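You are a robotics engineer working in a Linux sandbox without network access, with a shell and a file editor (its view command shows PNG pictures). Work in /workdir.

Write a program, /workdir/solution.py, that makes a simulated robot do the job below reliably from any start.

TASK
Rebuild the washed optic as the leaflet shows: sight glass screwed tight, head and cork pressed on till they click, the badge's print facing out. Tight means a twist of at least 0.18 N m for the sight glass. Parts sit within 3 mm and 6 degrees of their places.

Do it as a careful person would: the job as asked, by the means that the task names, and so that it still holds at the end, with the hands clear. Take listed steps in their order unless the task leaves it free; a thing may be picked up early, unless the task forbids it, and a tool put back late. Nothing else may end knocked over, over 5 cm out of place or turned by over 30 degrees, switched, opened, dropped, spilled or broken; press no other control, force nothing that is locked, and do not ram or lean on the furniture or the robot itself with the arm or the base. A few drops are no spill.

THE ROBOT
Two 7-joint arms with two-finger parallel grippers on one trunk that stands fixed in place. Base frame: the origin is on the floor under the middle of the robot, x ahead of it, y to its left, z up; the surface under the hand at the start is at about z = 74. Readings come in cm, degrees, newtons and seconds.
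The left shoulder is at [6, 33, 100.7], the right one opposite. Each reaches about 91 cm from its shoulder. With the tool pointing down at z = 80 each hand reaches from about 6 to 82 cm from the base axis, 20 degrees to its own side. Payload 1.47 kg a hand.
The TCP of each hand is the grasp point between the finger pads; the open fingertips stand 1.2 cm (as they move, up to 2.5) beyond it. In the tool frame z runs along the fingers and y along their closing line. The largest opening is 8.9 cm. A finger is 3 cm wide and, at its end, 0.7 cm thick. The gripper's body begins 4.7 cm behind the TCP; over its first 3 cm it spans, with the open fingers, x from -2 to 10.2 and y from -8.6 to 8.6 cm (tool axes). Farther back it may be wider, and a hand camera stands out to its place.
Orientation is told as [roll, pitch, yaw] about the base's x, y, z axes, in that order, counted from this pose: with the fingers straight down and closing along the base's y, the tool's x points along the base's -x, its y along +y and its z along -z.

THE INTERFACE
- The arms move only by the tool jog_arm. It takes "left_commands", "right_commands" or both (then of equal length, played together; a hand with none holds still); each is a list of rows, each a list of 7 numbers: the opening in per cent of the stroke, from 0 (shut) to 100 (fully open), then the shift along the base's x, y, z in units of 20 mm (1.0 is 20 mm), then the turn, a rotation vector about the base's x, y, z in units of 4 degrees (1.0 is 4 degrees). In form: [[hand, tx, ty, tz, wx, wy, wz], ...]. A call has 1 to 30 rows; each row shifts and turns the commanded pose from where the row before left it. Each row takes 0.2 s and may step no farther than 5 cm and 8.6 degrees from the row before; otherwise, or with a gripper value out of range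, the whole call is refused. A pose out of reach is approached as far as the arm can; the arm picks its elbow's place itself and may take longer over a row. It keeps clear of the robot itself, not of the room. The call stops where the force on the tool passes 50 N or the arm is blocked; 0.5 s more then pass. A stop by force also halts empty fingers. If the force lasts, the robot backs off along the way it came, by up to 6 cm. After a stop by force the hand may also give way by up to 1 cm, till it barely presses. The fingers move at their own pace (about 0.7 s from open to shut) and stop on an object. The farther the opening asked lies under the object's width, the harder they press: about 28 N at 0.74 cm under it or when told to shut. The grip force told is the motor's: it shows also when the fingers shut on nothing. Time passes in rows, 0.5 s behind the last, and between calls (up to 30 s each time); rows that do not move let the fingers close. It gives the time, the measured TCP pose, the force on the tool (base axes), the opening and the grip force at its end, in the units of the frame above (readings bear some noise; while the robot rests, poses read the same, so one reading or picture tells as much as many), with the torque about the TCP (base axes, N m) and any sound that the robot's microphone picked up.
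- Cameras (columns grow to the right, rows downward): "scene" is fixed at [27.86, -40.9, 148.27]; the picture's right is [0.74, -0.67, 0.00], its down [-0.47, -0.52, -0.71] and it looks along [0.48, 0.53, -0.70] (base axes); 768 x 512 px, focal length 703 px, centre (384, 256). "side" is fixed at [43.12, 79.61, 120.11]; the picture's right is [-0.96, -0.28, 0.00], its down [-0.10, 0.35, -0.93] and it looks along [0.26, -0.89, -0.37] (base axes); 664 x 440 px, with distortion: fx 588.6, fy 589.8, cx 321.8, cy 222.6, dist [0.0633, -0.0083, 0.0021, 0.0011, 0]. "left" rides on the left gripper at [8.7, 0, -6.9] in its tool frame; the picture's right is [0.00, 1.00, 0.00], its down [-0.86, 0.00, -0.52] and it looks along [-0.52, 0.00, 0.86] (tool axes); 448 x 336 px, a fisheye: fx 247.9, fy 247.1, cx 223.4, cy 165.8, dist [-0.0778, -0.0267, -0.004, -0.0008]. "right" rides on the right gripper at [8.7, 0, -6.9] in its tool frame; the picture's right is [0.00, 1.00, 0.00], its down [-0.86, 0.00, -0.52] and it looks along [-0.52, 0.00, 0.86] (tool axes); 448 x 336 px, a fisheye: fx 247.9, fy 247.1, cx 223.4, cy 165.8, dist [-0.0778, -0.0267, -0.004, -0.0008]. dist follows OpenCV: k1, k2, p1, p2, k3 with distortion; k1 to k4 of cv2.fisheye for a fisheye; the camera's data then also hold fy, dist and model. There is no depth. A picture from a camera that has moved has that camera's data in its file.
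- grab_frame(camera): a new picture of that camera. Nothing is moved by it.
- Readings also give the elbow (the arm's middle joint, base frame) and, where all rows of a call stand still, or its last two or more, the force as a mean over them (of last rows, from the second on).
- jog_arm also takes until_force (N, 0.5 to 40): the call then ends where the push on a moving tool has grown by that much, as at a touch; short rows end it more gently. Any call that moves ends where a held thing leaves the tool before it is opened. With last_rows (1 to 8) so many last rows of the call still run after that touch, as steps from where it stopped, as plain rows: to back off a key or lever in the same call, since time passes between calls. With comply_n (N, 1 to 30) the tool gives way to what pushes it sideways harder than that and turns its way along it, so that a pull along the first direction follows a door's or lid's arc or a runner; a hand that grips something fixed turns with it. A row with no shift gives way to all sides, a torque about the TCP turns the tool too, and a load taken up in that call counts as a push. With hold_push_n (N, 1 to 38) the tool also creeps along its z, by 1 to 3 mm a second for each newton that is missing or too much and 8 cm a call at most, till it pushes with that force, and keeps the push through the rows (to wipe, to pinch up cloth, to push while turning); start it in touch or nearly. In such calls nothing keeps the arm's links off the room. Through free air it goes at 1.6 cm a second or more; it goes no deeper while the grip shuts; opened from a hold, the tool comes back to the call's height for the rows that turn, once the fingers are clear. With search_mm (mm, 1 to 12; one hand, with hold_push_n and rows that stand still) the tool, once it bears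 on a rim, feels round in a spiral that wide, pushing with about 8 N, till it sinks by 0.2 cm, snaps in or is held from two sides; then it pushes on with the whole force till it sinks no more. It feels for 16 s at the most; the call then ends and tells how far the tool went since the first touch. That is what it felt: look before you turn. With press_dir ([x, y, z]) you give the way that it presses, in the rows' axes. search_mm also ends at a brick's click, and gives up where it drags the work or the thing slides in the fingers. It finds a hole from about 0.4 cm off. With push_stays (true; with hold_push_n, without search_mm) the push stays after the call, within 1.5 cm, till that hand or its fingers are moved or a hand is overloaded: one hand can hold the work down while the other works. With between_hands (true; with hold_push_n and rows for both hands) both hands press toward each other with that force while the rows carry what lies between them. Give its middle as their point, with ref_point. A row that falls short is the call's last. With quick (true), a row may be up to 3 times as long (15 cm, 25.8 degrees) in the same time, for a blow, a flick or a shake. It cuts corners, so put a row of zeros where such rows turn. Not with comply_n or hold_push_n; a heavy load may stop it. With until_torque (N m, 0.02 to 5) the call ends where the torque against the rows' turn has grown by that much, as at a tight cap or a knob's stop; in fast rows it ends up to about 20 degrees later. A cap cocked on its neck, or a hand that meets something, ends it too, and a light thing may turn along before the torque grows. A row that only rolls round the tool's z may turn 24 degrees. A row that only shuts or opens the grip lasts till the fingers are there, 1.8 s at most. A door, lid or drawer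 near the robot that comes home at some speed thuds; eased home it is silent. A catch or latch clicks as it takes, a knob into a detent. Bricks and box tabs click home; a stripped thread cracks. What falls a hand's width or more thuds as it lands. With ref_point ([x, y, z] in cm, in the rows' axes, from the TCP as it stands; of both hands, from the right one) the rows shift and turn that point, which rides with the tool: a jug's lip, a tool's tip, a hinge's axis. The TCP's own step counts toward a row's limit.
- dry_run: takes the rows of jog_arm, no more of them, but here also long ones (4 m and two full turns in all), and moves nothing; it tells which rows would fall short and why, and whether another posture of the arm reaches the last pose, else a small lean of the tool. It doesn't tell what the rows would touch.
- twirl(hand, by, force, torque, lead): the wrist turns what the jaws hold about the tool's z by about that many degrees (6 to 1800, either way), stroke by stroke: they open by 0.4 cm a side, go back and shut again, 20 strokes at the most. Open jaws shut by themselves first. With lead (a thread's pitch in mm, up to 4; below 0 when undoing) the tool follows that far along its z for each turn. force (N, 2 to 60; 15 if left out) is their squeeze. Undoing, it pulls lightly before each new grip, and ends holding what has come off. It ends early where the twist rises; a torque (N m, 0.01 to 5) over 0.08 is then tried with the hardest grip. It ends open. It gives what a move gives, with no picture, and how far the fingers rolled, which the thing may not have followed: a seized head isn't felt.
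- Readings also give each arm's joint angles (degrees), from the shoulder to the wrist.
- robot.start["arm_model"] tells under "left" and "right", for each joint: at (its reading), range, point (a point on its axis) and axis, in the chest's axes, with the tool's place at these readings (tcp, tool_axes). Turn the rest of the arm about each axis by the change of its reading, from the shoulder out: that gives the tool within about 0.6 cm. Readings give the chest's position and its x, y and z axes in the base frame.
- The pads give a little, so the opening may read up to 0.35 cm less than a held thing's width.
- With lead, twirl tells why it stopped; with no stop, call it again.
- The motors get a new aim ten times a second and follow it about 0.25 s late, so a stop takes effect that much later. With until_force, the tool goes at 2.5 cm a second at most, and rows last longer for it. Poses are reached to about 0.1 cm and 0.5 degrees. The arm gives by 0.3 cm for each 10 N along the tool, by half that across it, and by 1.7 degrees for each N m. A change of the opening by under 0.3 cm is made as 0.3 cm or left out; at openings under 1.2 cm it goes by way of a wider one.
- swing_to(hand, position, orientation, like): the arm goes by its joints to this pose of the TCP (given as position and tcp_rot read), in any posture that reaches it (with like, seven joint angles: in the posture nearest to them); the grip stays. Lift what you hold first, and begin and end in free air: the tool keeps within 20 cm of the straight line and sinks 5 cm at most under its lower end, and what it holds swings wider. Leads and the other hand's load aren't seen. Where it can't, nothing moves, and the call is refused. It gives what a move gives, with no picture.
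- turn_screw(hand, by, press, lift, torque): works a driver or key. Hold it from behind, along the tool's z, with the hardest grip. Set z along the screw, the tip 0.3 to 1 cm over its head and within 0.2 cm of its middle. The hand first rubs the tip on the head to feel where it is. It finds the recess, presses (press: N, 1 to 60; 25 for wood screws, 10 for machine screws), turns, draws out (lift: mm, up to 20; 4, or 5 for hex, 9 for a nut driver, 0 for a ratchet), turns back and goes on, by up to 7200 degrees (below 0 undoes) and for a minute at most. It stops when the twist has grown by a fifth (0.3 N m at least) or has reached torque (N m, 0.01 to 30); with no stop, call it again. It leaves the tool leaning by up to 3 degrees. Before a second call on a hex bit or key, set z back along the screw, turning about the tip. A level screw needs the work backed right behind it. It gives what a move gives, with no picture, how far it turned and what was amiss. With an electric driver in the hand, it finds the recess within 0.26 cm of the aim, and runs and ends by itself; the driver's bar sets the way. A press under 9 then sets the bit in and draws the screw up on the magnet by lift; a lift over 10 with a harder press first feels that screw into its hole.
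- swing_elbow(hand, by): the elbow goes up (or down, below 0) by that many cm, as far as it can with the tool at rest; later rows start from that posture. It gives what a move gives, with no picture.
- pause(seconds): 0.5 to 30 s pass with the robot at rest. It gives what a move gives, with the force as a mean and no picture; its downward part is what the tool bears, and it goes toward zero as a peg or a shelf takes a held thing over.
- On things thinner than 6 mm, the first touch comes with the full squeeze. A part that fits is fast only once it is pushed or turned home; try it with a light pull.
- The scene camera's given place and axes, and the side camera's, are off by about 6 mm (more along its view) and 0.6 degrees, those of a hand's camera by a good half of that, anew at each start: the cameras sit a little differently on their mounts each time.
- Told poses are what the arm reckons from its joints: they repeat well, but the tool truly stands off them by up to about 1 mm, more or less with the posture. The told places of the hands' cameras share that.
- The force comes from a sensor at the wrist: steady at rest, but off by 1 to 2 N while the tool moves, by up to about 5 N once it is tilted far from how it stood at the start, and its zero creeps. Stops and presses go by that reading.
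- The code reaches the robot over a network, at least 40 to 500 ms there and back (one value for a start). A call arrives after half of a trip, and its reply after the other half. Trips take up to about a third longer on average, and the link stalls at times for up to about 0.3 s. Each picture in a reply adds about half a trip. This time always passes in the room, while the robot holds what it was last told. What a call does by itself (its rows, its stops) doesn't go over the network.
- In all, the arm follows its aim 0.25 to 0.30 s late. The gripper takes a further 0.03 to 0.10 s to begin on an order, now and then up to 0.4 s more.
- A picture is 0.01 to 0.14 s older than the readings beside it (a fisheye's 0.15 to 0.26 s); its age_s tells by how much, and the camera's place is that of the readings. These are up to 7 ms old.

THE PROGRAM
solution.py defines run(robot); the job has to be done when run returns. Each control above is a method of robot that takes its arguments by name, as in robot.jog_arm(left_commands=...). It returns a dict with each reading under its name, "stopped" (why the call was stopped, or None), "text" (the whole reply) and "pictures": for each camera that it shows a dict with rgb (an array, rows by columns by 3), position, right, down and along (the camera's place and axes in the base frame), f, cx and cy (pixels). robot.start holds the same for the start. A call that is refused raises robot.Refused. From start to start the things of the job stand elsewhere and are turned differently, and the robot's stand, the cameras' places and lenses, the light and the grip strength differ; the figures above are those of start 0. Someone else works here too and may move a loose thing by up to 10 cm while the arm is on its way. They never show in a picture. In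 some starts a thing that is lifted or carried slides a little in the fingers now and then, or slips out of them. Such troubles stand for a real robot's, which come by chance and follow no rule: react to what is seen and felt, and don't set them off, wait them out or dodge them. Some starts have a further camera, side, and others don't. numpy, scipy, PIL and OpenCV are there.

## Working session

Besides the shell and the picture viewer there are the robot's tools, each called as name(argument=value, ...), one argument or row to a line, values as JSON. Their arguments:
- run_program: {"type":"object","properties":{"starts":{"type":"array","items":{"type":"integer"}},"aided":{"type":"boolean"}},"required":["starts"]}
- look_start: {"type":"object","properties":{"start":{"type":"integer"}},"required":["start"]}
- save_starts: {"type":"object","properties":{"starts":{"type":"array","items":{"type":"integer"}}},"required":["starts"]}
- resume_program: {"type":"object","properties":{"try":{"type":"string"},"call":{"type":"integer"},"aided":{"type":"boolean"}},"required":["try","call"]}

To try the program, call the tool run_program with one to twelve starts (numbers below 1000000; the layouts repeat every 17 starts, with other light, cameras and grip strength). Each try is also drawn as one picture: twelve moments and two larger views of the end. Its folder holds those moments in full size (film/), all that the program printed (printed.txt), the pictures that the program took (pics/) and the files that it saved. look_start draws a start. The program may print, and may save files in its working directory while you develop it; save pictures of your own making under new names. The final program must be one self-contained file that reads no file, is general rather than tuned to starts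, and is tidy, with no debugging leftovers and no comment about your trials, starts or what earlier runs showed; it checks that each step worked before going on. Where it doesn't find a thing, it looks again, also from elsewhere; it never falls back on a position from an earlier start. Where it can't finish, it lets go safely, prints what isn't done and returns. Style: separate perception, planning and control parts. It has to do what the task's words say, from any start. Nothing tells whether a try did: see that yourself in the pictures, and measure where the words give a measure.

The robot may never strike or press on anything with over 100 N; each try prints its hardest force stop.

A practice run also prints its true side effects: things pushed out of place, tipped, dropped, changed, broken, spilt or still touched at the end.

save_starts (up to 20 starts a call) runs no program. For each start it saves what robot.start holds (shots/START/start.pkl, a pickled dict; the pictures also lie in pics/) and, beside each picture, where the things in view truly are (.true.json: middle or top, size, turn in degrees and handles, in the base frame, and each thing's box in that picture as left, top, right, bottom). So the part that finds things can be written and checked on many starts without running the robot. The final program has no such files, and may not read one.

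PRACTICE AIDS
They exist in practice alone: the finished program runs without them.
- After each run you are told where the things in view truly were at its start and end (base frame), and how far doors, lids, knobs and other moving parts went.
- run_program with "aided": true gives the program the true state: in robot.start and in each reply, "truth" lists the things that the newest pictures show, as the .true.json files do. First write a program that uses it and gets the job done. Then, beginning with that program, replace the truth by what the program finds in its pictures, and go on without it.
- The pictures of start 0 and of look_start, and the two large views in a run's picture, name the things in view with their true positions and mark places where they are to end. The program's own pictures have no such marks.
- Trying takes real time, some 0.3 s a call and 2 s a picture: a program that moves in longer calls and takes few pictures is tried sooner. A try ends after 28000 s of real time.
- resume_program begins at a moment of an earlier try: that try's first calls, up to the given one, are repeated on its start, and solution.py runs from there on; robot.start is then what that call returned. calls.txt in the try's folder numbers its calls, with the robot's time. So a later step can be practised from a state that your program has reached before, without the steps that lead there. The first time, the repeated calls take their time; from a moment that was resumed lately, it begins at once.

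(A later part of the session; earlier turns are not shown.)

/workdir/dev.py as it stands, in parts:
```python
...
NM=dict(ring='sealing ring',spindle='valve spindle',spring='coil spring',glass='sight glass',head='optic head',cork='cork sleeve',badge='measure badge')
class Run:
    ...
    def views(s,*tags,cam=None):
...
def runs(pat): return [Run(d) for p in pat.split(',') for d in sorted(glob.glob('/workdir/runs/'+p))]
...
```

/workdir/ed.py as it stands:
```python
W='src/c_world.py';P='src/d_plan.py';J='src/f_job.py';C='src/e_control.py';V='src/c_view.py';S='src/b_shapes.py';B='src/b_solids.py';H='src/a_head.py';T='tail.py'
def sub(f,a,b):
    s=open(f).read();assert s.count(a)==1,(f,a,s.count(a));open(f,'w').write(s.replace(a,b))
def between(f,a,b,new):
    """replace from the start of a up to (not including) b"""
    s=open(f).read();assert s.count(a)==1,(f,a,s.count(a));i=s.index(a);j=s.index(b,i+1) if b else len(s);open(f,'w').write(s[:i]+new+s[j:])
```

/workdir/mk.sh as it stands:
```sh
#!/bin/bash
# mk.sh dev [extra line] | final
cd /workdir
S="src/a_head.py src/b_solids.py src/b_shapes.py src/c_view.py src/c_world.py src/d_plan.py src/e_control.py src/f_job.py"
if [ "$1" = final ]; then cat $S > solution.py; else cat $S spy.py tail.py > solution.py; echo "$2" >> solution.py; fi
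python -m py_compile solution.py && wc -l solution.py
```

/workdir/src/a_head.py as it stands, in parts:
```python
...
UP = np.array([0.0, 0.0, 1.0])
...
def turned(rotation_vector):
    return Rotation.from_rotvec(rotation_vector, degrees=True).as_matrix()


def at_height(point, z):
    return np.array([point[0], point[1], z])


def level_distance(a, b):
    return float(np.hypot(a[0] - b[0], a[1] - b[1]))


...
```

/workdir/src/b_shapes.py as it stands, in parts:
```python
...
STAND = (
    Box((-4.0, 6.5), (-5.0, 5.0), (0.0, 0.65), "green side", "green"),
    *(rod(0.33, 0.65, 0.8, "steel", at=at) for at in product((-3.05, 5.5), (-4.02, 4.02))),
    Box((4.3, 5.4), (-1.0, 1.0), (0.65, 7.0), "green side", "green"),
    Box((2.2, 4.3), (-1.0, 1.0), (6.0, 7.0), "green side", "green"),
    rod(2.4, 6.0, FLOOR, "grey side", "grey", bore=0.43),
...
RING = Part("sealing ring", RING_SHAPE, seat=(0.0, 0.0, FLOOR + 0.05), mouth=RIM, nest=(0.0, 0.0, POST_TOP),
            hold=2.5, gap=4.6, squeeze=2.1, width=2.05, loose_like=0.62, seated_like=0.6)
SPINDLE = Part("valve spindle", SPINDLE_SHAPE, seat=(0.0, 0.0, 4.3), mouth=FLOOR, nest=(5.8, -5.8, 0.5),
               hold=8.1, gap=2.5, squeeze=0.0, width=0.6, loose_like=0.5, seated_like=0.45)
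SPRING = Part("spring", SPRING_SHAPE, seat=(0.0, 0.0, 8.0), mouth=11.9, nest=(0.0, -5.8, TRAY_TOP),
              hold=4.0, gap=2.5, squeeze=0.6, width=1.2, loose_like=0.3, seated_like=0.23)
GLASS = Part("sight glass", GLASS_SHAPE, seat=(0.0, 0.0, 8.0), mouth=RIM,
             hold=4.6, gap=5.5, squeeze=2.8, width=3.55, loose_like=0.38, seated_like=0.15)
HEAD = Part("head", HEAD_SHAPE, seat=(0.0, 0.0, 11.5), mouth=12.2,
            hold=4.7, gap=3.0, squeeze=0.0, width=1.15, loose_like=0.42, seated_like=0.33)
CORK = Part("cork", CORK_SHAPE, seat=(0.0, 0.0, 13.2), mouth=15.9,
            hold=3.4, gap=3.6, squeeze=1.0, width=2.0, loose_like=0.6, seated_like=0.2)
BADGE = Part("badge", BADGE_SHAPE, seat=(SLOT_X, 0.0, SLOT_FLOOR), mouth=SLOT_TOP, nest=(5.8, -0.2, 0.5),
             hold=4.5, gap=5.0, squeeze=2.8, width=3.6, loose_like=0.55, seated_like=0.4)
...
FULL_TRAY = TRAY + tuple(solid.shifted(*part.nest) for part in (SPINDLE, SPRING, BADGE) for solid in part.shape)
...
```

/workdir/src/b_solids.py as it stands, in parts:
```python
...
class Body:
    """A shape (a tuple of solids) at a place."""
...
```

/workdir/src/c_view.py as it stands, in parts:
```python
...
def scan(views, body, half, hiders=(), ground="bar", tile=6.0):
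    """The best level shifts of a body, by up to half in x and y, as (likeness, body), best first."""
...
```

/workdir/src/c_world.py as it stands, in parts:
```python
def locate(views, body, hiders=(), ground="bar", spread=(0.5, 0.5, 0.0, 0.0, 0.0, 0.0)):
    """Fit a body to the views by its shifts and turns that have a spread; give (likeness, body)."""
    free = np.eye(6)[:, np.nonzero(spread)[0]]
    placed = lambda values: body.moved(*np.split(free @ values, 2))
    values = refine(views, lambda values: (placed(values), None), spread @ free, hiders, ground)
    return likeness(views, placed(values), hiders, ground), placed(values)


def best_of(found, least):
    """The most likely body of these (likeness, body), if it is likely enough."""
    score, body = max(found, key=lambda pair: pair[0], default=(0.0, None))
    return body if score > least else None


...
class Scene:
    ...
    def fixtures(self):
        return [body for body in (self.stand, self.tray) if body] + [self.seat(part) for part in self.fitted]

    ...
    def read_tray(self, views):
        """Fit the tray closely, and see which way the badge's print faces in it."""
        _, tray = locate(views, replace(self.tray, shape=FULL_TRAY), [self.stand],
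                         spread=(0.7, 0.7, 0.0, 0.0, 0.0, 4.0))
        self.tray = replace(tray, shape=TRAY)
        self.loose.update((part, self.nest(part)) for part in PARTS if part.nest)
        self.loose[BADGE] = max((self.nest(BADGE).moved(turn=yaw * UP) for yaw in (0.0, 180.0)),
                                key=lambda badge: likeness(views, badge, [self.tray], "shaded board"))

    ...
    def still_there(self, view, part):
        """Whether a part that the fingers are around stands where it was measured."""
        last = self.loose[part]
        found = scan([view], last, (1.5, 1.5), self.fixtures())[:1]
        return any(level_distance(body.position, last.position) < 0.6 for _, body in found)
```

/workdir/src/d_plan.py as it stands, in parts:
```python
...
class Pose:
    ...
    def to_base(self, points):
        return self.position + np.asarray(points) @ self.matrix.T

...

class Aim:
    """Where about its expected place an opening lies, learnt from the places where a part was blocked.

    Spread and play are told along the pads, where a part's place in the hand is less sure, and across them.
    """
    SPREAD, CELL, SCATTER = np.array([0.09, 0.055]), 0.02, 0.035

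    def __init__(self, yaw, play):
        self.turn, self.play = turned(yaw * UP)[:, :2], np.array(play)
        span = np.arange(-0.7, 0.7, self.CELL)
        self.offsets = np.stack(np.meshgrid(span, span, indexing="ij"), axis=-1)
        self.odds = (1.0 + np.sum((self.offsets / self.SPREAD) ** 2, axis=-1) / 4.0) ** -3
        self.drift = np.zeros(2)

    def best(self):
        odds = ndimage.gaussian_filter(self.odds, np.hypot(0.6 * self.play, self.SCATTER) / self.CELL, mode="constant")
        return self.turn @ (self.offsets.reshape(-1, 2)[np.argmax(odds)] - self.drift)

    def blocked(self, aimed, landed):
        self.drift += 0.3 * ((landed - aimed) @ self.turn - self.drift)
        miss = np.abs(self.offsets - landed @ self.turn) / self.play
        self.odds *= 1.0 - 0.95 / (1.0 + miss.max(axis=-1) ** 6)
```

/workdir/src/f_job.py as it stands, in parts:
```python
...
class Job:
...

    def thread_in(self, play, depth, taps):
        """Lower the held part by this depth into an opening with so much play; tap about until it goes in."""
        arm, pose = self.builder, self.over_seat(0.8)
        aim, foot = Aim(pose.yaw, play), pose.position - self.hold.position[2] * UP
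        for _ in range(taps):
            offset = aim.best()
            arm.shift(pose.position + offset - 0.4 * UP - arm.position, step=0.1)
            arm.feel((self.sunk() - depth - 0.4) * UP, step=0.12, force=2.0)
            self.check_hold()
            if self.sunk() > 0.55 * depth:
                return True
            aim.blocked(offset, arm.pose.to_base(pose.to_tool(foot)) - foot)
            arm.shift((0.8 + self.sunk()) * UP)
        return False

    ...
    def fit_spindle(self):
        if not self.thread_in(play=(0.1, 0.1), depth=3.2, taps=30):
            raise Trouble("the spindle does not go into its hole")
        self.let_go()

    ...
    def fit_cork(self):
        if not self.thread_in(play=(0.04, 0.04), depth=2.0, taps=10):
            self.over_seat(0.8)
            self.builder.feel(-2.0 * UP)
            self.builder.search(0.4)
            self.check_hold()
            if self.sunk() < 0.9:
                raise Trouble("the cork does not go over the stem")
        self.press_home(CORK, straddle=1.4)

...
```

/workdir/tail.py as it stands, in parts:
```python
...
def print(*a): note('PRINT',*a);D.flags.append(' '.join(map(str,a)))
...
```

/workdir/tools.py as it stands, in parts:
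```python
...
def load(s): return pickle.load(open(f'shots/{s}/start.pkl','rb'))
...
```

run_program(
  starts=[8,10,11,13,14,16],
  aided=true,
)

```text
start 8: the program ran to its end; ended at 606 s after 346 calls; force stops 0; side effects: none; picture: runs/023_start8/film.png
truly, at the start (base frame, cm): sealing ring middle [58.7, 6.8, 77.1], turned 79.0 degrees; valve spindle middle [64.5, 0.0, 78.3], turned 90.0 degrees; coil spring middle [58.7, 0.0, 77.7], turned 90.0 degrees; measure badge middle [64.5, 5.6, 76.2], turned -90.0 degrees; sight glass middle [67.8, -5.4, 76.1], turned 64.0 degrees; optic head middle [68.1, -15.6, 76.2], turned 18.0 degrees; cork sleeve middle [51.0, -3.4, 75.2], turned 94.0 degrees; thumb nut middle [57.0, 35.0, 91.2], turned -90.0 degrees; top cover middle [57.0, 40.0, 90.5], turned -90.0 degrees; tasting glass middle [53.0, -40.5, 77.5], turned 90.0 degrees; thumb nut middle [57.0, 45.0, 91.2], turned -90.0 degrees; steel barrel middle [57.0, 40.0, 83.7], turned -90.0 degrees; tasting glass middle [61.8, -40.5, 77.5], turned 90.0 degrees; piston middle [57.0, 40.0, 87.6], turned -90.0 degrees; valve cage middle [57.0, 40.0, 78.7], turned -90.0 degrees
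truly, at the end (base frame, cm): sealing ring middle [56.6, -12.0, 81.8], turned 170.0 degrees; valve spindle middle [56.5, -12.0, 82.1], turned 90.0 degrees; coil spring middle [56.4, -12.1, 83.5], turned 113.0 degrees; measure badge middle [51.9, -12.0, 81.7], turned -90.0 degrees; sight glass middle [56.5, -12.0, 84.1], turned 95.0 degrees; optic head middle [56.5, -12.0, 87.7], turned 106.0 degrees; cork sleeve middle [56.5, -12.0, 88.4], turned 93.0 degrees; thumb nut middle [57.0, 45.0, 91.2], turned -90.0 degrees; top cover middle [57.0, 40.0, 90.5], turned -90.0 degrees; thumb nut middle [57.0, 35.0, 91.2], turned -90.0 degrees; steel barrel middle [57.0, 40.0, 83.7], turned -90.0 degrees; piston middle [57.0, 40.0, 87.6], turned -90.0 degrees; tasting glass middle [53.0, -40.5, 77.5], turned 90.0 degrees; valve cage middle [57.0, 40.0, 78.7], turned -90.0 degrees
606s taps {'cork': 7, 'badge': 4} ['Once more: the cork is not in the fingers.', 'Once more: the cork has been moved.', 'The optic is rebuilt.']

start 10: the program ran to its end; ended at 717 s after 375 calls; force stops 0; side effects: none; picture: runs/023_start10/film.png
truly, at the start (base frame, cm): sealing ring middle [68.8, 20.9, 77.2], turned 91.0 degrees; valve spindle middle [74.5, 15.0, 78.3], turned 90.0 degrees; coil spring middle [68.7, 15.0, 77.7], turned 90.0 degrees; measure badge middle [74.5, 20.6, 76.2], turned -90.0 degrees; sight glass middle [54.5, 17.5, 76.1], turned -155.0 degrees; optic head middle [69.7, -11.7, 76.2], turned 130.0 degrees; cork sleeve middle [79.1, -10.8, 75.2], turned 118.0 degrees; thumb nut middle [67.0, 50.0, 91.2], turned -90.0 degrees; top cover middle [67.0, 55.0, 90.5], turned -90.0 degrees; steel barrel middle [67.0, 55.0, 83.7],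 turned -90.0 degrees; thumb nut middle [67.0, 60.0, 91.2], turned -90.0 degrees; piston middle [67.0, 55.0, 87.6], turned -90.0 degrees; tasting glass middle [63.0, -25.5, 77.5], turned 90.0 degrees; tasting glass middle [71.8, -25.5, 77.5], turned 90.0 degrees; scrap tray middle [81.5, 36.0, 75.3], turned -90.0 degrees
truly, at the end (base frame, cm): sealing ring middle [66.4, 3.0, 81.8], turned 84.0 degrees; valve spindle middle [66.5, 3.0, 82.1], turned 90.0 degrees; coil spring middle [66.5, 3.0, 83.5], turned 90.0 degrees; measure badge middle [61.9, 3.0, 81.7], turned -90.0 degrees; sight glass middle [66.5, 3.0, 84.1], turned -158.0 degrees; optic head middle [66.5, 3.0, 87.7], turned 124.0 degrees; cork sleeve middle [66.5, 3.0, 88.4], turned 117.0 degrees; thumb nut middle [67.0, 50.0, 91.2], turned -90.0 degrees; thumb nut middle [67.0, 60.0, 91.2], turned -90.0 degrees; top cover middle [67.0, 55.0, 90.5], turned -90.0 degrees
717s taps {'badge': 7} ['The optic is rebuilt.']

start 11: the program ran to its end; ended at 643 s after 319 calls; force stops 0; side effects: none; picture: runs/023_start11/film.png
truly, at the start (base frame, cm): sealing ring middle [58.7, 20.8, 77.2], turned 90.0 degrees; valve spindle middle [64.5, 15.0, 78.3], turned 90.0 degrees; coil spring middle [58.7, 15.0, 77.7], turned 90.0 degrees; measure badge middle [64.5, 20.6, 76.2], turned -90.0 degrees; sight glass middle [73.6, 0.9, 76.1], turned -109.0 degrees; optic head middle [74.3, 19.9, 76.2], turned -13.0 degrees; cork sleeve middle [53.2, -10.8, 75.2], turned -93.0 degrees; thumb nut middle [57.0, 50.0, 91.2], turned -90.0 degrees; top cover middle [57.0, 55.0, 90.5], turned -90.0 degrees; tasting glass middle [53.0, -25.5, 77.5], turned 90.0 degrees; steel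 barrel middle [57.0, 55.0, 83.7], turned -90.0 degrees; piston middle [57.0, 55.0, 87.6], turned -90.0 degrees; thumb nut middle [57.0, 60.0, 91.2], turned -90.0 degrees; tasting glass middle [61.8, -25.5, 77.5], turned 90.0 degrees
truly, at the end (base frame, cm): sealing ring middle [56.5, 3.1, 81.8], turned 85.0 degrees; valve spindle middle [56.5, 3.0, 82.1], turned 90.0 degrees; coil spring middle [56.5, 3.0, 83.5], turned 90.0 degrees; measure badge middle [51.9, 3.0, 81.7], turned -90.0 degrees; sight glass middle [56.5, 3.0, 84.1], turned -132.0 degrees; optic head middle [56.5, 3.0, 87.7], turned -17.0 degrees; cork sleeve middle [56.5, 3.0, 88.4], turned -93.0 degrees; thumb nut middle [57.0, 50.0, 91.2], turned -90.0 degrees; thumb nut middle [57.0, 60.0, 91.2], turned -90.0 degrees; top cover middle [57.0, 55.0, 90.5], turned -90.0 degrees; steel barrel middle [57.0, 55.0, 83.7], turned -90.0 degrees; piston middle [57.0, 55.0, 87.6], turned -90.0 degrees; valve cage middle [57.0, 55.0, 78.7], turned -90.0 degrees; flight board middle [56.0, -50.0, 75.1], turned -90.0 degrees
643s taps {'badge': 3} ['The optic is rebuilt.']

start 13: the program ran to its end; ended at 803 s after 423 calls; force stops 0; side effects: none; picture: runs/023_start13/film.png
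truly, at the start (base frame, cm): sealing ring middle [64.3, 20.5, 77.2], turned 83.0 degrees; valve spindle middle [69.5, 15.0, 78.3], turned 90.0 degrees; coil spring middle [63.7, 15.0, 77.7], turned 90.0 degrees; measure badge middle [69.5, 20.6, 76.2], turned -90.0 degrees; sight glass middle [76.4, 7.4, 76.1], turned 106.0 degrees; optic head middle [75.1, -1.7, 76.2], turned 54.0 degrees; cork sleeve middle [70.0, -16.9, 75.2], turned -146.0 degrees; thumb nut middle [62.0, 50.0, 91.2], turned -90.0 degrees; top cover middle [62.0, 55.0, 90.5], turned -90.0 degrees; tasting glass middle [58.0, -25.5, 77.5], turned 90.0 degrees
truly, at the end (base frame, cm): sealing ring middle [61.6, 3.0, 81.8], turned 75.0 degrees; valve spindle middle [61.5, 3.0, 82.1], turned 90.0 degrees; coil spring middle [61.5, 3.0, 83.5], turned 90.0 degrees; measure badge middle [56.9, 3.0, 81.7], turned -90.0 degrees; sight glass middle [61.5, 3.0, 84.1], turned 155.0 degrees; optic head middle [61.5, 3.0, 87.7], turned -177.0 degrees; cork sleeve middle [61.5, 3.0, 88.4], turned -71.0 degrees; thumb nut middle [62.0, 50.0, 91.2], turned -90.0 degrees; thumb nut middle [62.0, 60.0, 91.2], turned -90.0 degrees; top cover middle [62.0, 55.0, 90.5], turned -90.0 degrees; steel barrel middle [62.0, 55.0, 83.7], turned -90.0 degrees; piston middle [62.0, 55.0, 87.6], turned -90.0 degrees
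803s taps {'badge': 4} ['Once more: the cork has been moved.', 'The optic is rebuilt.']

start 14: the program ran to its end; ended at 677 s after 359 calls; force stops 0; side effects: none; picture: runs/023_start14/film.png
truly, at the start (base frame, cm): sealing ring middle [63.3, 10.6, 77.2], turned 93.0 degrees; valve spindle middle [69.5, 5.0, 78.3], turned 90.0 degrees; coil spring middle [63.7, 5.0, 77.7], turned 90.0 degrees; measure badge middle [69.5, 10.6, 76.2], turned -90.0 degrees; sight glass middle [45.6, 6.0, 76.1], turned -170.0 degrees; optic head middle [70.4, -3.0, 76.2], turned 16.0 degrees; cork sleeve middle [46.6, -2.1, 75.2], turned 76.0 degrees; thumb nut middle [62.0, 40.0, 91.2], turned -90.0 degrees; top cover middle [62.0, 45.0, 90.5], turned -90.0 degrees
truly, at the end (base frame, cm): sealing ring middle [61.5, -6.9, 81.8], turned 92.0 degrees; valve spindle middle [61.5, -7.0, 82.1], turned 90.0 degrees; coil spring middle [61.4, -7.0, 83.5], turned 90.0 degrees; measure badge middle [57.0, -7.0, 81.7], turned -90.0 degrees; sight glass middle [61.5, -7.0, 84.1], turned -173.0 degrees; optic head middle [61.5, -7.0, 87.7], turned 141.0 degrees; cork sleeve middle [61.5, -7.0, 88.4], turned 74.0 degrees; thumb nut middle [62.0, 50.0, 91.2], turned -90.0 degrees; top cover middle [62.0, 45.0, 90.5], turned -90.0 degrees; thumb nut middle [62.0, 40.0, 91.2], turned -90.0 degrees; steel barrel middle [62.0, 45.0, 83.7], turned -90.0 degrees; piston middle [62.0, 45.0, 87.6], turned -90.0 degrees
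677s taps {'spindle': 5} ['Once more: the head has been moved.', 'Once more: the head has been moved.', 'The optic is rebuilt.']

start 16: the program ran to its end; ended at 761 s after 393 calls; force stops 0; side effects: none; picture: runs/023_start16/film.png
truly, at the start (base frame, cm): sealing ring middle [58.2, 10.9, 77.2], turned 98.0 degrees; valve spindle middle [64.5, 5.0, 78.3], turned 90.0 degrees; coil spring middle [58.7, 5.0, 77.7], turned 90.0 degrees; measure badge middle [64.5, 10.6, 76.2], turned -90.0 degrees; sight glass middle [60.8, -16.5, 76.1], turned 149.0 degrees; optic head middle [65.3, -25.7, 76.2], turned -158.0 degrees; cork sleeve middle [44.9, -21.0, 75.2], turned 144.0 degrees; tasting glass middle [53.0, -35.5, 77.5], turned 90.0 degrees; tasting glass middle [61.8, -35.5, 77.5], turned 90.0 degrees; thumb nut middle [57.0, 40.0, 91.2], turned -90.0 degrees; tasting glass middle [70.6, -35.5, 77.5], turned 90.0 degrees
truly, at the end (base frame, cm): sealing ring middle [56.5, -7.0, 81.8], turned 108.0 degrees; valve spindle middle [56.5, -7.0, 82.1], turned 90.0 degrees; coil spring middle [56.5, -7.0, 83.5], turned 90.0 degrees; measure badge middle [51.9, -7.0, 81.7], turned -90.0 degrees; sight glass middle [56.5, -7.0, 84.1], turned 51.0 degrees; optic head middle [56.5, -7.0, 87.7], turned -90.0 degrees; cork sleeve middle [56.5, -7.0, 88.4], turned -177.0 degrees; thumb nut middle [57.0, 50.0, 91.2], turned -90.0 degrees; top cover middle [57.0, 45.0, 90.5], turned -90.0 degrees; thumb nut middle [57.0, 40.0, 91.2], turned -90.0 degrees; steel barrel middle [57.0, 45.0, 83.7], turned -90.0 degrees; piston middle [57.0, 45.0, 87.6], turned -90.0 degrees; valve cage middle [57.0, 45.0, 78.7], turned -90.0 degrees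; tasting glass middle [53.0, -35.5, 77.5], turned 90.0 degrees; flight board middle [56.0, -60.0, 75.1], turned -90.0 degrees
761s taps {'cork': 10} ['search', 'The optic is rebuilt.']
```

```bash
cd /workdir && for s in 8 10 11 13 14 16; do echo "== $s"; grep -v "STEP\|seated True\|inhand lift\|twirl False" runs/023_start$s/log.txt | sed 's/tilt \([0-9]*\) 0.0/t\1/; s/  */ /g; s/the twist at the wrist rose to the //' | cut -c1-120 | awk '{$1="";print}' | tr '\n' '|' ; echo; done
```

```text
== 8
 nests [ 0.02 -0.03 0.02] [ 0.02 -0.03 0.02] [ 0.02 -0.03 0.02]| stand [ 56.46 -12.05 74.02] err [-0.04 -0.05 0.02] -0.04 tray 0.06 right mount [ 0.2 0.47 -0.16 0.17 0.41 0.19]| ring 3.0 [ 0.06 -0.02 -0. ] tilt 23 24.2 0.88| inhand over [ 0.14 0.02 -0.03] tilt 4 w 2.21 g 3.0| spot 2.0 [-0.08 -0.05 0.02] t0 0.84| took right yaw 0 lean 0 [0.05 0. 8.07]| inhand over [-0.04 0. 0.02] tilt 0 w 0.6 g 27.0| spot 2.0 [ 0.02 -0.03 0.02] t0 0.49| took right yaw 0 lean 0 [-0.03 0. 4.01]| inhand over [0.07 0.06 0.02] tilt 0 w 1.15 g 16.8| spot 2.0 [0.09 0.17 0.02] t0 0.69| took right yaw -36 lean 0 [-0.02 0.02 4.58]| inhand over [0.12 0.04 0. ] tilt 1 w 3.52 g 19.6| twirl True 86.65 torque asked for| spot 2.0 [-0.03 0.12 0.02] t0 0.81| took right yaw -89 lean 0 [-0. 0.05 4.62]| inhand over [-0.14 0.05 -0.05] tilt 1 w 1.15 g 27.9| press True 90.12| top 0.05| spot 2.0 [-0.07 -0.02 0.02] t0 0.87| PRINT Once more: the cork is not in the fingers.| spot 2.0 None None| spot 12.0 [-0.26 0.06 0.02] t0 0.84| PRINT Once more: the cork has been moved.| spot 2.0 [-0.06 -0.04 0.02] t0 0.88| took right yaw 0 lean 0 [0.03 0. 3.41]| inhand over [-0.02 -0.01 -0.07] tilt 0 w 2.05 g 26.6| blocked [0. 0.] [ 0.05 0.04 -1.06]| blocked [-0.04 -0.01] [ 0.02 -0.07 -0.97]| blocked [-0.07 0.01] [ 0.05 0. -1.1 ]| blocked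 [-0.1 0.01] [-0.03 -0.01 -0.97]| blocked [-0.14 0.03] [-0.12 0.05 -0.9 ]| blocked [-0.13 -0.02] [-0.08 -0.03 -0.92]| blocked [-0.07 0.06] [ 0.02 0. -1.1 ]| press True 90.64| top -0.01| spot 2.0 [-0.03 0.04 0.02] t0 0.62| took right yaw 0 lean 0 [0. 0. 4.57]| inhand over [0.06 0.06 0.27] tilt 2 w 3.61 g 21.8| blocked [0. 0.] [ 0.04 0. -0.54]| blocked [-0.07 -0. ] [-0.06 0.04 -0.51]| blocked [ 0.11 -0.01] [ 0.07 0.04 -0.51]| blocked [-0.05 -0.07] [-0.09 -0.09 -0.5 ]| PRINT The optic is rebuilt.|
== 10
 nests [-0.03 -0.05 0.02] [-0.03 -0.05 0.02] [-0.03 -0.05 0.02]| stand [66.42 3.01 74.02] err [-0.08 0.01 0.02] 0.01 tray 0.02 left mount [-0.42 -0.48 0.26 -0.42 0.28 0.18]| ring 3.0 [-0.05 -0.02 0.02] tilt 0 1.1 0.92| inhand over [-0.02 -0.01 0.02] tilt 0 w 2.11 g 3.8| spot 2.0 [-0.05 0.01 0.02] t0 0.78| took left yaw 0 lean 2 [-0.12 -0. 8.1 ]| inhand over [-0.01 -0.03 0.04] tilt 0 w 0.6 g 26.6| spot 2.0 [-0.03 -0.05 0.02] t0 0.6| took left yaw 0 lean 0 [-0. 0. 4.06]| inhand over [-0.01 -0. 0.07] tilt 0 w 1.2 g 18.2| spot 2.0 [-0.12 -0.08 0.02] t0 0.8| took left yaw 0 lean 0 [-0.01 0. 4.67]| inhand over [-0.14 0.02 0.01] tilt 0 w 3.6 g 21.6| twirl True 86.76 torque asked for| spot 2.0 [ 0.03 -0. 0.02] t0 0.75| took right yaw 0 lean 0 [0. 0. 4.66]| spot 2.0 [-0.03 0.07 0.02] t0 0.67| took left yaw 0 lean 0 [0.05 0. 4.73]| inhand over [-0.04 0.01 -0.01] tilt 0 w 1.12 g 27.9| press True 90.24| top 0.02| spot 2.0 [-0.2 0.03 0.02] t0 0.92| took right yaw 0 lean 12 [-0.45 0. 3.37]| spot 2.0 [-0.02 0.02 0.02] t0 0.86| took left yaw 0 lean 0 [0.01 0. 3.47]| inhand over [-0.07 0.04 0.06] tilt 0 w 2.04 g 25.4| press True 90.7| top 0.02| spot 2.0 [-0.04 0.13 0.02] t0 0.83| took left yaw 0 lean 0 [-0.01 -0. 4.58]| inhand over [-0.06 -0. 0.02] tilt 0 w 3.6 g 22.3| blocked [0. 0.] [-0. 0.02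 -0.88]| blocked [ 0.08 -0. ] [ 0.12 -0.08 -0.81]| blocked [-0.09 0.02] [-0.06 0.01 -0.82]| blocked [0.06 0.04] [ 0.12 0.06 -0.83]| blocked [ 0.01 -0.01] [-0.02 -0.08 -0.82]| blocked [-0.15 0.03] [-0.11 0.01 -0.82]| blocked [0.04 0.02] [ 0.11 0.03 -0.83]| PRINT The optic is rebuilt.|
== 11
 nests [ 0.03 -0.01 0.02] [ 0.03 -0.01 0.02] [ 0.03 -0.01 0.02]| stand [56.51 3.03 74.02] err [0.01 0.03 0.02] 0.15 tray 0.03 left mount [-0.2 -0.35 -0.51 -0.54 -0.25 -0.23]| ring 3.0 [-0.01 0.06 -0.05] tilt 0 0.7 0.91| inhand over [-0.04 0.05 0.18] tilt 0 w 2.06 g 4.0| spot 2.0 [0.02 0.02 0.02] t0 0.73| took left yaw 0 lean 0 [-0.03 0. 8.12]| inhand over [ 0.03 -0.03 0.01] tilt 0 w 0.59 g 26.4| spot 2.0 [ 0.03 -0.01 0.02] t0 0.51| took left yaw 0 lean 0 [0.07 0. 3.99]| inhand over [0.02 0.01 0.03] tilt 1 w 1.19 g 23.4| spot 2.0 [-0.1 0. 0.02] t0 0.82| took left yaw 20 lean 12 [-0.43 -0.15 4.56]| spot 2.0 [ 0.05 -0. 0.02] t0 0.64| took left yaw 0 lean 0 [-0. 0. 4.53]| inhand over [ 0.05 -0.04 -0.03] tilt 0 w 3.57 g 27.3| twirl True 86.6 torque asked for| spot 2.0 [0.03 0. 0.02] t0 0.72| took left yaw 4 lean 0 [0.02 0. 4.7 ]| inhand over [-0.03 -0.05 -0.05] tilt 0 w 1.15 g 28.0| press True 90.04| top 0.03| spot 2.0 [-0.04 0.04 0.02] t0 0.85| took left yaw 0 lean 0 [-0.02 0. 3.41]| inhand over [-0.01 -0.01 -0.05] tilt 0 w 2.03 g 26.9| press True 90.53| top 0.02| spot 2.0 [0.03 0.06 0.02] t0 0.76| took left yaw 0 lean 0 [-0.04 -0. 4.58]| inhand over [0.03 0.05 0.05] tilt 0 w 3.6 g 27.5| blocked [0. 0.] [ 0.02 -0.09 -0.81]| blocked [-0.05 0.05] [-0.09 0. -0.8 ]| blocked [0.05 0.05] [ 0.08 0. -0.81]| PRINT The optic is rebuilt.|
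== 13
 nests [-0.02 -0.04 0.03] [-0.02 -0.04 0.03] [-0.02 -0.04 0.03]| stand [61.49 2.99 74.03] err [-0.01 -0.01 0.03] -0.15 tray -0.01 left mount [-0.2 -0.16 0. -0.27 0.02 0.33]| ring 3.0 [-0.06 0.04 -0.01] tilt 0 1.3 0.85| inhand over [-0.07 0.03 0.08] tilt 0 w 1.96 g 4.3| spot 2.0 [-0. -0.02 0.03] t0 0.76| took left yaw 0 lean 0 [0.03 0. 8.13]| inhand over [-0.03 0.03 0.04] tilt 0 w 0.59 g 27.0| spot 2.0 [-0.02 -0.04 0.03] t0 0.49| took left yaw 0 lean 0 [0. 0. 4.09]| inhand over [-0.01 -0.01 0.04] tilt 0 w 1.18 g 24.1| spot 2.0 [-0.04 -0.05 0.03] t0 0.79| took left yaw 310 lean 10 [-0.19 0.23 4.63]| spot 2.0 [-0.03 0.07 0.03] t0 0.73| took left yaw 0 lean 0 [-0.03 0. 4.57]| inhand over [0.01 0.06 0.05] tilt 0 w 3.59 g 27.6| twirl True 86.64 torque asked for| spot 2.0 [0.02 0.04 0.03] t0 0.73| took right yaw -126 lean 12 [-0.26 -0.36 4.67]| spot 2.0 [ 0.02 -0.02 0.03] t0 0.66| took left yaw 0 lean 0 [0.08 0. 4.68]| inhand over [-0.06 -0.02 0.04] tilt 0 w 1.15 g 28.3| press True 90.05| top -0.01| spot 2.0 [-0.05 0.05 0.03] t0 0.77| PRINT Once more: the cork has been moved.| spot 2.0 [ 0.12 -0.21 0.03] t0 0.75| took right yaw -76 lean 0 [-0.01 0.04 3.43]| spot 2.0 [-0.05 0.07 0.03] t0 0.83| took left yaw 0 lean 0 [0.01 0. 3.44]| inhand over [-0.09 0. 0. ] tilt 0 w 1.96 g 25.4| press True 90.55| top 0.0| spot 2.0 [ 0.03 -0.01 0.03] t0 0.65| took left yaw 0 lean 0 [ 0.08 -0. 4.44]| inhand over [0.05 0.01 0.04] tilt 0 w 3.59 g 27.5| blocked [0. 0.] [ 0.01 0.06 -0.82]| blocked [-0.06 -0.04] [-0.04 -0.06 -0.78]| blocked [ 0.07 -0.01] [ 0.11 -0.03 -0.79]| blocked [-0.12 0.02] [-0.07 -0.02 -0.8 ]| PRINT The optic is rebuilt.|
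== 14
 nests [-0.42 -0.03 0.11] [-0.42 -0.08 0.11] [-0.47 -0.03 0.11]| stand [61.55 -6.96 74.11] err [0.05 0.04 0.11] -0.17 tray 0.42 left mount [-0.27 0.07 -0.79 -0.01 0.03 0.11]| ring 3.0 [ 0.09 -0.04 0.25] tilt 0 1.4 0.88| inhand over [0.03 0.02 0.25] tilt 0 w 1.99 g 6.1| spot 2.0 [0.1 0.01 0.11] t0 0.76| took left yaw 0 lean 0 [-0.01 0. 8.05]| inhand over [ 0.17 -0.02 0.13] tilt 1 w 0.6 g 26.8| blocked [0. 0.] [ 0.02 -0.04 -1.08]| blocked [-0.11 0.03] [-0.1 0.01 -1.11]| blocked [0.11 0.03] [ 0.02 0.05 -1.04]| blocked [0.18 0. ] [ 0.11 -0.07 -0.97]| blocked [0.22 0.08] [ 0.12 0. -0.95]| spot 2.0 [ 0.18 -0.08 0.11] t0 0.58| took left yaw 0 lean 0 [0.08 0. 4.03]| inhand over [ 0.17 -0.04 0.18] tilt 0 w 1.2 g 19.0| spot 2.0 [0.03 0. 0.11] t0 0.73| took left yaw 0 lean 0 [0.02 0. 4.6 ]| inhand over [ 0.08 -0.02 0.13] tilt 0 w 3.55 g 27.4| twirl True 86.89 torque asked for| spot 2.0 [ 0.13 -0.15 0.11] t0 0.66| took right yaw -125 lean 0 [-0.01 -0.02 4.67]| spot 2.0 [0.07 0.04 0.11] t0 0.64| PRINT Once more: the head has been moved.| spot 2.0 None None| spot 12.0 [ 0.23 -0.02 0.11] t0 0.78| PRINT Once more: the head has been moved.| spot 2.0 [0.07 0.04 0.11] t0 0.66| took left yaw 0 lean 0 [0.07 0. 4.68]| inhand over [ 0.15 -0.03 0.09] tilt 0 w 1.15 g 27.6| press True 90.25| top -0.01| spot 2.0 [ 0.02 -0.01 0.11] t0 0.87| took left yaw 0 lean 0 [-0. 0. 3.45]| inhand over [-0.06 -0.04 0.11] tilt 0 w 1.96 g 26.3| press True 90.79| top -0.04| spot 2.0 [ 0.04 -0.02 0.11] t0 0.8| took left yaw 0 lean 0 [0.02 0. 4.54]| inhand over [ 0.06 -0.06 0.14] tilt 0 w 3.6 g 27.7| PRINT The optic is rebuilt.|
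== 16
 nests [0.16 0.03 0.1 ] [ 0.16 -0.01 0.1 ] [0.12 0.03 0.1 ]| stand [56.64 -6.97 74.1 ] err [0.14 0.03 0.1 ] -0.02 tray 0.49 left mount [-0.14 -0.1 -0.25 -0.38 0.03 -0.06]| ring 3.0 [ 0.16 0.03 -0. ] tilt 0 0.8 0.85| inhand over [ 0.21 -0.08 0.09] tilt 0 w 2.04 g 4.5| spot 2.0 [0.08 0.08 0.1 ] t0 0.73| took left yaw 0 lean 0 [-0.09 0. 8.11]| inhand over [ 0.14 -0.1 0.07] tilt 0 w 0.61 g 27.1| spot 2.0 [ 0.16 -0.01 0.1 ] t0 0.58| took left yaw 0 lean 0 [-0. 0. 4.04]| inhand over [ 0.21 -0.01 0.13] tilt 1 w 1.19 g 18.4| spot 2.0 [ 0.09 -0.15 0.1 ] t0 0.73| took right yaw -268 lean 0 [ 0. -0.02 4.64]| spot 2.0 [0.12 0.01 0.1 ] t0 0.72| took left yaw 0 lean 0 [0.08 0. 4.66]| inhand over [ 0.06 -0.06 0.13] tilt 0 w 3.54 g 24.6| twirl True 86.86 torque asked for| spot 2.0 [-0.16 -0.1 0.1 ] t0 0.66| took right yaw -68 lean 0 [-0.02 0.04 4.68]| spot 2.0 [ 0.15 -0.03 0.1 ] t0 0.62| took left yaw 0 lean 0 [0. 0. 4.58]| inhand over [ 0.14 -0.09 0.09] tilt 0 w 1.16 g 28.2| press True 90.12| top -0.0| spot 2.0 [0.11 0.01 0.1 ] t0 0.87| took left yaw -39 lean 0 [-0.02 0.01 3.38]| inhand over [ 0.12 -0.08 0.13] tilt 0 w 2.01 g 25.9| blocked [0. 0.] [ 0.09 -0.07 -0.91]| blocked [-0.03 0.02] [-0.02 0.02 -1.05]| blocked [0.02 0.01] [ 0.03 0.1 -1.09]| blocked [ 0. -0.04] [ 0.07 0.01 -1. ]| blocked [-0.07 -0.07] [-0.11 -0.06 -0.95]| blocked [-0.03 -0.06] [ 0.02 -0.08 -0.96]| blocked [-0.08 -0.01] [ 0.02 -0.03 -1. ]| blocked [-0.13 0.02] [-0.1 0.07 -1. ]| blocked [-0.12 -0.02] [-0.05 0.03 -1.03]| blocked [-0.11 -0.07] [-0.09 -0.11 -0.91]| inhand over [ 0.2 -0.1 0.05] tilt 0 w 2.01 g 26.5| search 90.82| press True 90.7| top -0.0| spot 2.0 [0.09 0.09 0.1 ] t0 0.8| took left yaw 0 lean 0 [-0.01 -0. 4.5 ]| inhand over [ 0.19 -0.05 0.12] tilt 0 w 3.6 g 27.0| PRINT The optic is rebuilt.|
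```

```bash
cd /workdir && awk '/STEP cork/{f=1} f' runs/023_start8/calls.log | sed -n 9,20p | cut -c1-230; python - <<'E'
import pickle,glob
for f in sorted(glob.glob('runs/023_start8/l*cork*'))[:8]:
    t=pickle.load(open(f,'rb'))['truth'];t=t['things'] if isinstance(t,dict) else t
    print(f[-28:],[(x['centre'],x['tilt']) for x in t if x['name']=='cork sleeve'])
E
cat > t6.py <<'E'
from dev import *
for R in runs('023_*'):
    vs=R.views('prepare');vs[0].lens.mount=pickle.load(open([f for f in R.files if f.endswith('prepare.pkl')][0],'rb'))['mount']
    o=[]
    for off,yaw in(([0,0,0],0),([-.8,0,0],0),([.7,.7,0],3),([0,-.8,0],-5)):
        b=Body(FULL_TRAY,R.post+off,turned(yaw*UP));st=[Body(STAND,R.C)]
        b=best_of(scan(vs,b,(2,2),st),0)
        sc,t=locate(vs,b,st,spread=(.7,.7,0,0,0,4));o+=[(t.position-R.post)[:2],round(t.yaw,1),round(sc,2)]
    print(R.start,*o)
E
python t6.py
```

```text
#   spot 2.0 [-0.07 -0.02  0.02] tilt 0 0.0 0.87
225 435s r jog_ 4r g3.60 d[0.0,0.0,9.85] t[0.0,0.0,0.0]  -> [50.93,-3.43,94.33] [0.0,0.1,-0.1] F[-0.2,-0.2,-0.2] w3.61 g0.1 
226 436s r jog_ 6r g3.60 d[-0.0,0.01,0.0] t[-0.0,-0.1,-41.5]  -> [50.96,-3.42,94.29] [0.1,0.2,-41.5] F[-0.4,-0.1,-0.1] w3.61 g0.0 
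227 438s r jog_ 4r g3.60 d[-0.03,0.0,-11.87] t[0.0,0.0,0.0]  -> [50.98,-3.46,82.41] [0.2,0.0,-41.5] F[-0.4,0.0,0.2] w3.61 g0.1 
228 439s r jog_ 4r g3.60 d[-0.05,0.04,-0.99] t[0.0,0.0,0.0]  -> [50.92,-3.41,81.44] [0.2,0.0,-41.5] F[0.1,-0.1,0.2] w3.61 g0.1 
229 442s r jog_ 9r g3.60 d[0.01,-0.01,-4.02] t[0.0,0.0,0.0] {'until_force': 4.0} -> [50.9,-3.4,77.39] [0.2,0.0,-41.5] F[-0.1,0.1,0.4] w3.61 g0.0 
230 442s l grab {'camera': 'right'} ->  
231 443s r jog_ 1r g1.00 d[0.0,0.0,0.0] t[0.0,0.0,0.0]  -> [50.88,-3.42,77.38] [0.2,0.0,-41.5] F[-0.4,-0.1,0.2] w0.99 g0.1 
# PRINT Once more: the cork is not in the fingers.
232 444s r jog_ 1r g3.60 d[0.0,0.0,0.0] t[0.0,0.0,0.0]  -> [50.88,-3.42,77.38] [0.2,0.0,-41.5] F[-0.1,-0.1,0.3] w3.61 g0.1 
233 445s r jog_ 4r g3.60 d[0.0,0.0,4.0] t[0.0,0.0,0.0]  -> [50.91,-3.39,81.38] [0.3,0.0,-41.5] F[-0.1,0.0,-0.3] w3.61 g0.0 
234 447s r jog_ 5r g3.60 d[0.0,0.0,12.95] t[0.0,0.0,0.0]  -> [50.91,-3.44,94.33] [0.2,0.0,-41.5] F[-0.3,-0.3,-0.5] w3.56 g0.0 
start8/l040_cork_measure.pkl [([51.0, -3.4, 75.2], 0)]
start8/l041_cork_measure.pkl [([51.0, -3.4, 75.2], 0)]
23_start8/l042_cork_take.pkl [([45.8, -4.9, 75.2], 0)]
start8/l043_cork_measure.pkl [([45.8, -4.9, 75.2], 0)]
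start8/l044_cork_measure.pkl [([45.8, -4.9, 75.2], 0)]
start8/l045_cork_measure.pkl [([45.8, -4.9, 75.2], 0)]
start8/l046_cork_measure.pkl [([45.8, -4.9, 75.2], 0)]
23_start8/l047_cork_take.pkl [([45.8, -4.9, 75.2], 0)]
10 [-0.03 -0.03] -0.0 0.6 [-0.03 -0.02] -0.1 0.6 [-0.03 -0.04] 0.1 0.6 [-0.03 -0.02] -0.1 0.6
11 [ 0.03 -0.  ] 0.1 0.61 [ 0.04 -0.  ] 0.1 0.61 [ 0.03 -0.01] 0.2 0.61 [0.03 0.  ] 0.0 0.61
13 [-0.   -0.03] -0.0 0.55 [ 0.   -0.04] 0.0 0.55 [-0.   -0.04] 0.1 0.55 [-0.   -0.03] -0.1 0.55
14 [ 0.12 -0.02] -0.0 0.56 [ 0.11 -0.02] 0.0 0.56 [ 0.1  -0.03] 0.1 0.56 [ 0.12 -0.02] -0.1 0.56
16 [ 0.13 -0.01] 0.4 0.54 [ 0.14 -0.01] 0.5 0.54 [ 0.12 -0.02] 0.6 0.53 [0.13 0.01] 0.3 0.53
8 [ 0.02 -0.03] 0.0 0.53 [ 0.03 -0.04] 0.0 0.53 [ 0.02 -0.04] 0.1 0.53 [ 0.02 -0.03] 0.0 0.53
```

```bash
cd /workdir && cat >> dev.py <<'E'
def withmount(R,tag):
    out=[]
    for f in R.files:
        if f.endswith('_'+tag+'.pkl'):
            R.views(tag);v=R.cache[f];v.lens.mount=pickle.load(open(f,'rb'))['mount'];v.file=f;yield v
PT=dict(ring=RING,spindle=SPINDLE,spring=SPRING,glass=GLASS,head=HEAD,cork=CORK,badge=BADGE)
E
cat > t6.py <<'E'
from dev import *
for nm in('glass','head','cork'):
  o=[]
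  for R in runs('023_*,022_*'):
    for v in withmount(R,nm+'_take'):
        p=PT[nm];foot=at_height(v.pose.to_base([0,0,2.0]),74.);t=v.truth.get(NM[nm])
        f=scan([v],Body(p.shape,foot),(1.5,1.5),[Body(STAND,R.C)])[:1]
        o.append((R.start,t and round(level_distance(t['centre'],foot),1),f and (round(f[0][0],2),round(level_distance(f[0][1].position,foot),1))))
  print(nm,o)
E
python t6.py
```

```text
glass [(10, 0.2, (0.62, 0.1)), (11, 0.1, (0.68, 0.1)), (11, 0.1, (0.52, 0.4)), (13, 0.1, (0.65, 0.1)), (13, 0.0, (0.58, 0.1)), (14, 0.1, (0.6, 0.2)), (16, 0.2, (0.46, 0.6)), (16, 0.2, (0.55, 0.1)), (8, 0.2, (0.68, 0.2)), (12, 0.1, (0.82, 0.2)), (12, 0.2, (0.4, 0.1)), (8, 0.4, (0.71, 0.2)), (8, 0.5, (0.69, 0.1))]
head [(10, 0.0, (0.62, 0.2)), (10, 0.0, (0.54, 0.1)), (11, 0.1, (0.49, 0.1)), (13, 0.0, (0.4, 0.2)), (13, 0.1, (0.48, 0.1)), (14, 0.2, (0.39, 0.4)), (14, 7.1, []), (14, 0.1, (0.52, 0.1)), (16, 0.2, (0.52, 0.2)), (16, 0.2, (0.52, 0.1)), (8, 0.2, (0.33, 0.4)), (12, 0.1, (0.75, 0.1)), (12, 0.3, (0.64, 0.2)), (12, 0.3, (0.58, 0.1)), (12, 0.4, (0.56, 0.4)), (8, 0.7, (0.72, 1.0)), (8, 0.5, (0.76, 0.2)), (8, 8.7, (0.31, 1.8)), (8, 8.7, (0.1, 1.4)), (8, 0.6, (0.76, 0.8)), (8, 0.4, (0.57, 0.1))]
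cork [(10, 0.3, (0.79, 0.6)), (10, 0.0, (0.74, 0.1)), (11, 0.1, (0.79, 0.1)), (13, 0.1, (0.69, 0.6)), (13, 0.2, (0.7, 0.2)), (13, 0.1, (0.74, 0.1)), (14, 0.1, (0.81, 0.4)), (16, 0.1, (0.68, 0.2)), (8, 5.3, (0.33, 0.4)), (8, 0.1, (0.8, 0.1)), (12, 0.1, (0.91, 0.1)), (12, 0.0, (0.77, 0.1)), (12, 0.1, (0.83, 0.1)), (12, 0.2, (0.69, 0.2)), (8, 0.7, (0.88, 0.7)), (8, 0.7, (0.62, 0.2))]
```

```bash
cd /workdir && python - <<'E'
from ed import *
between(W,'''        last = self.loose[part]
        found = scan([view]''',None,'''        last = self.loose[part]
        body = best_of(scan([view], last, (1.5, 1.5), self.fixtures()), 0.65 * part.loose_like)
        return body is not None and level_distance(body.position, last.position) < 0.7
''')
sub(W,'''        _, tray = locate(views, replace(self.tray, shape=FULL_TRAY), [self.stand],
                         spread=(0.7, 0.7, 0.0, 0.0, 0.0, 4.0))
''','''        tray = replace(self.tray, shape=FULL_TRAY)
        tray = best_of(scan(views, tray, (2.0, 2.0), [self.stand]), 0.0) or tray
        _, tray = locate(views, tray, [self.stand], spread=(0.7, 0.7, 0.0, 0.0, 0.0, 4.0))
''')
between(P,'class Aim:',None,'''class Aim:
    """Where about its expected place an opening lies, learnt from the places where a part was blocked.

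    Spread and play are told along the pads, where a part's place in the hand is less sure, and across them.
    In a mouth that is a funnel of this slope, a part sinks the deeper the nearer it is to the middle.
    """
    SPREAD, CELL, SCATTER = np.array([0.09, 0.06]), 0.02, 0.04

    def __init__(self, yaw, play, funnel):
        self.turn, self.play, self.funnel = turned(yaw * UP)[:, :2], np.array(play), funnel
        span = np.arange(-0.7, 0.7, self.CELL)
        self.offsets = np.stack(np.meshgrid(span, span, indexing="ij"), axis=-1)
        self.odds = (1.0 + np.sum((self.offsets / self.SPREAD) ** 2, axis=-1) / 4.0) ** -3
        self.drift, self.depths = np.zeros(2), []

    def best(self):
        odds = self.odds
        if self.depths:
            odds = odds * (1.0 + np.var(self.depths, axis=0) / self.SCATTER ** 2) ** -len(self.depths)
        odds = ndimage.gaussian_filter(odds, np.hypot(0.6 * self.play, self.SCATTER) / self.CELL, mode="constant")
        return self.turn @ (self.offsets.reshape(-1, 2)[np.argmax(odds)] - self.drift)

    def blocked(self, aimed, landed):
        self.drift += 0.3 * ((landed - aimed) @ self.turn - self.drift)
        miss = np.abs(self.offsets - landed @ self.turn)
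        self.odds *= 1.0 - 0.95 / (1.0 + (miss / self.play).max(axis=-1) ** 6)
        self.depths.append(self.funnel * np.linalg.norm(miss, axis=-1).clip(max=0.3) - landed[2])
''')
sub(J,'def thread_in(self, play, depth, taps):','def thread_in(self, play, depth, taps, funnel=0.0):')
sub(J,'Aim(pose.yaw, play)','Aim(pose.yaw, play, funnel)')
sub(J,'depth=3.2, taps=30','depth=3.2, taps=30, funnel=0.8')
sub(J,'depth=2.0, taps=10','depth=2.0, taps=14, funnel=1.1')
E
./mk.sh dev; cat > lg.sh <<'E'
#!/bin/bash
# lg.sh run start... : compact log
r=$1; shift
for s in "$@"; do echo "== $s"; grep -v "STEP\|seated True\|inhand lift\|twirl False" runs/${r}_start$s/log.txt | sed 's/tilt \([0-9]*\) 0.0/t\1/; s/  */ /g; s/the twist at the wrist rose to the //; s/Once more: //' | cut -c1-200 | awk '{$1="";print}' | tr '\n' '|' ; echo; done
E
chmod +x lg.sh
```

```text
1598 solution.py
```

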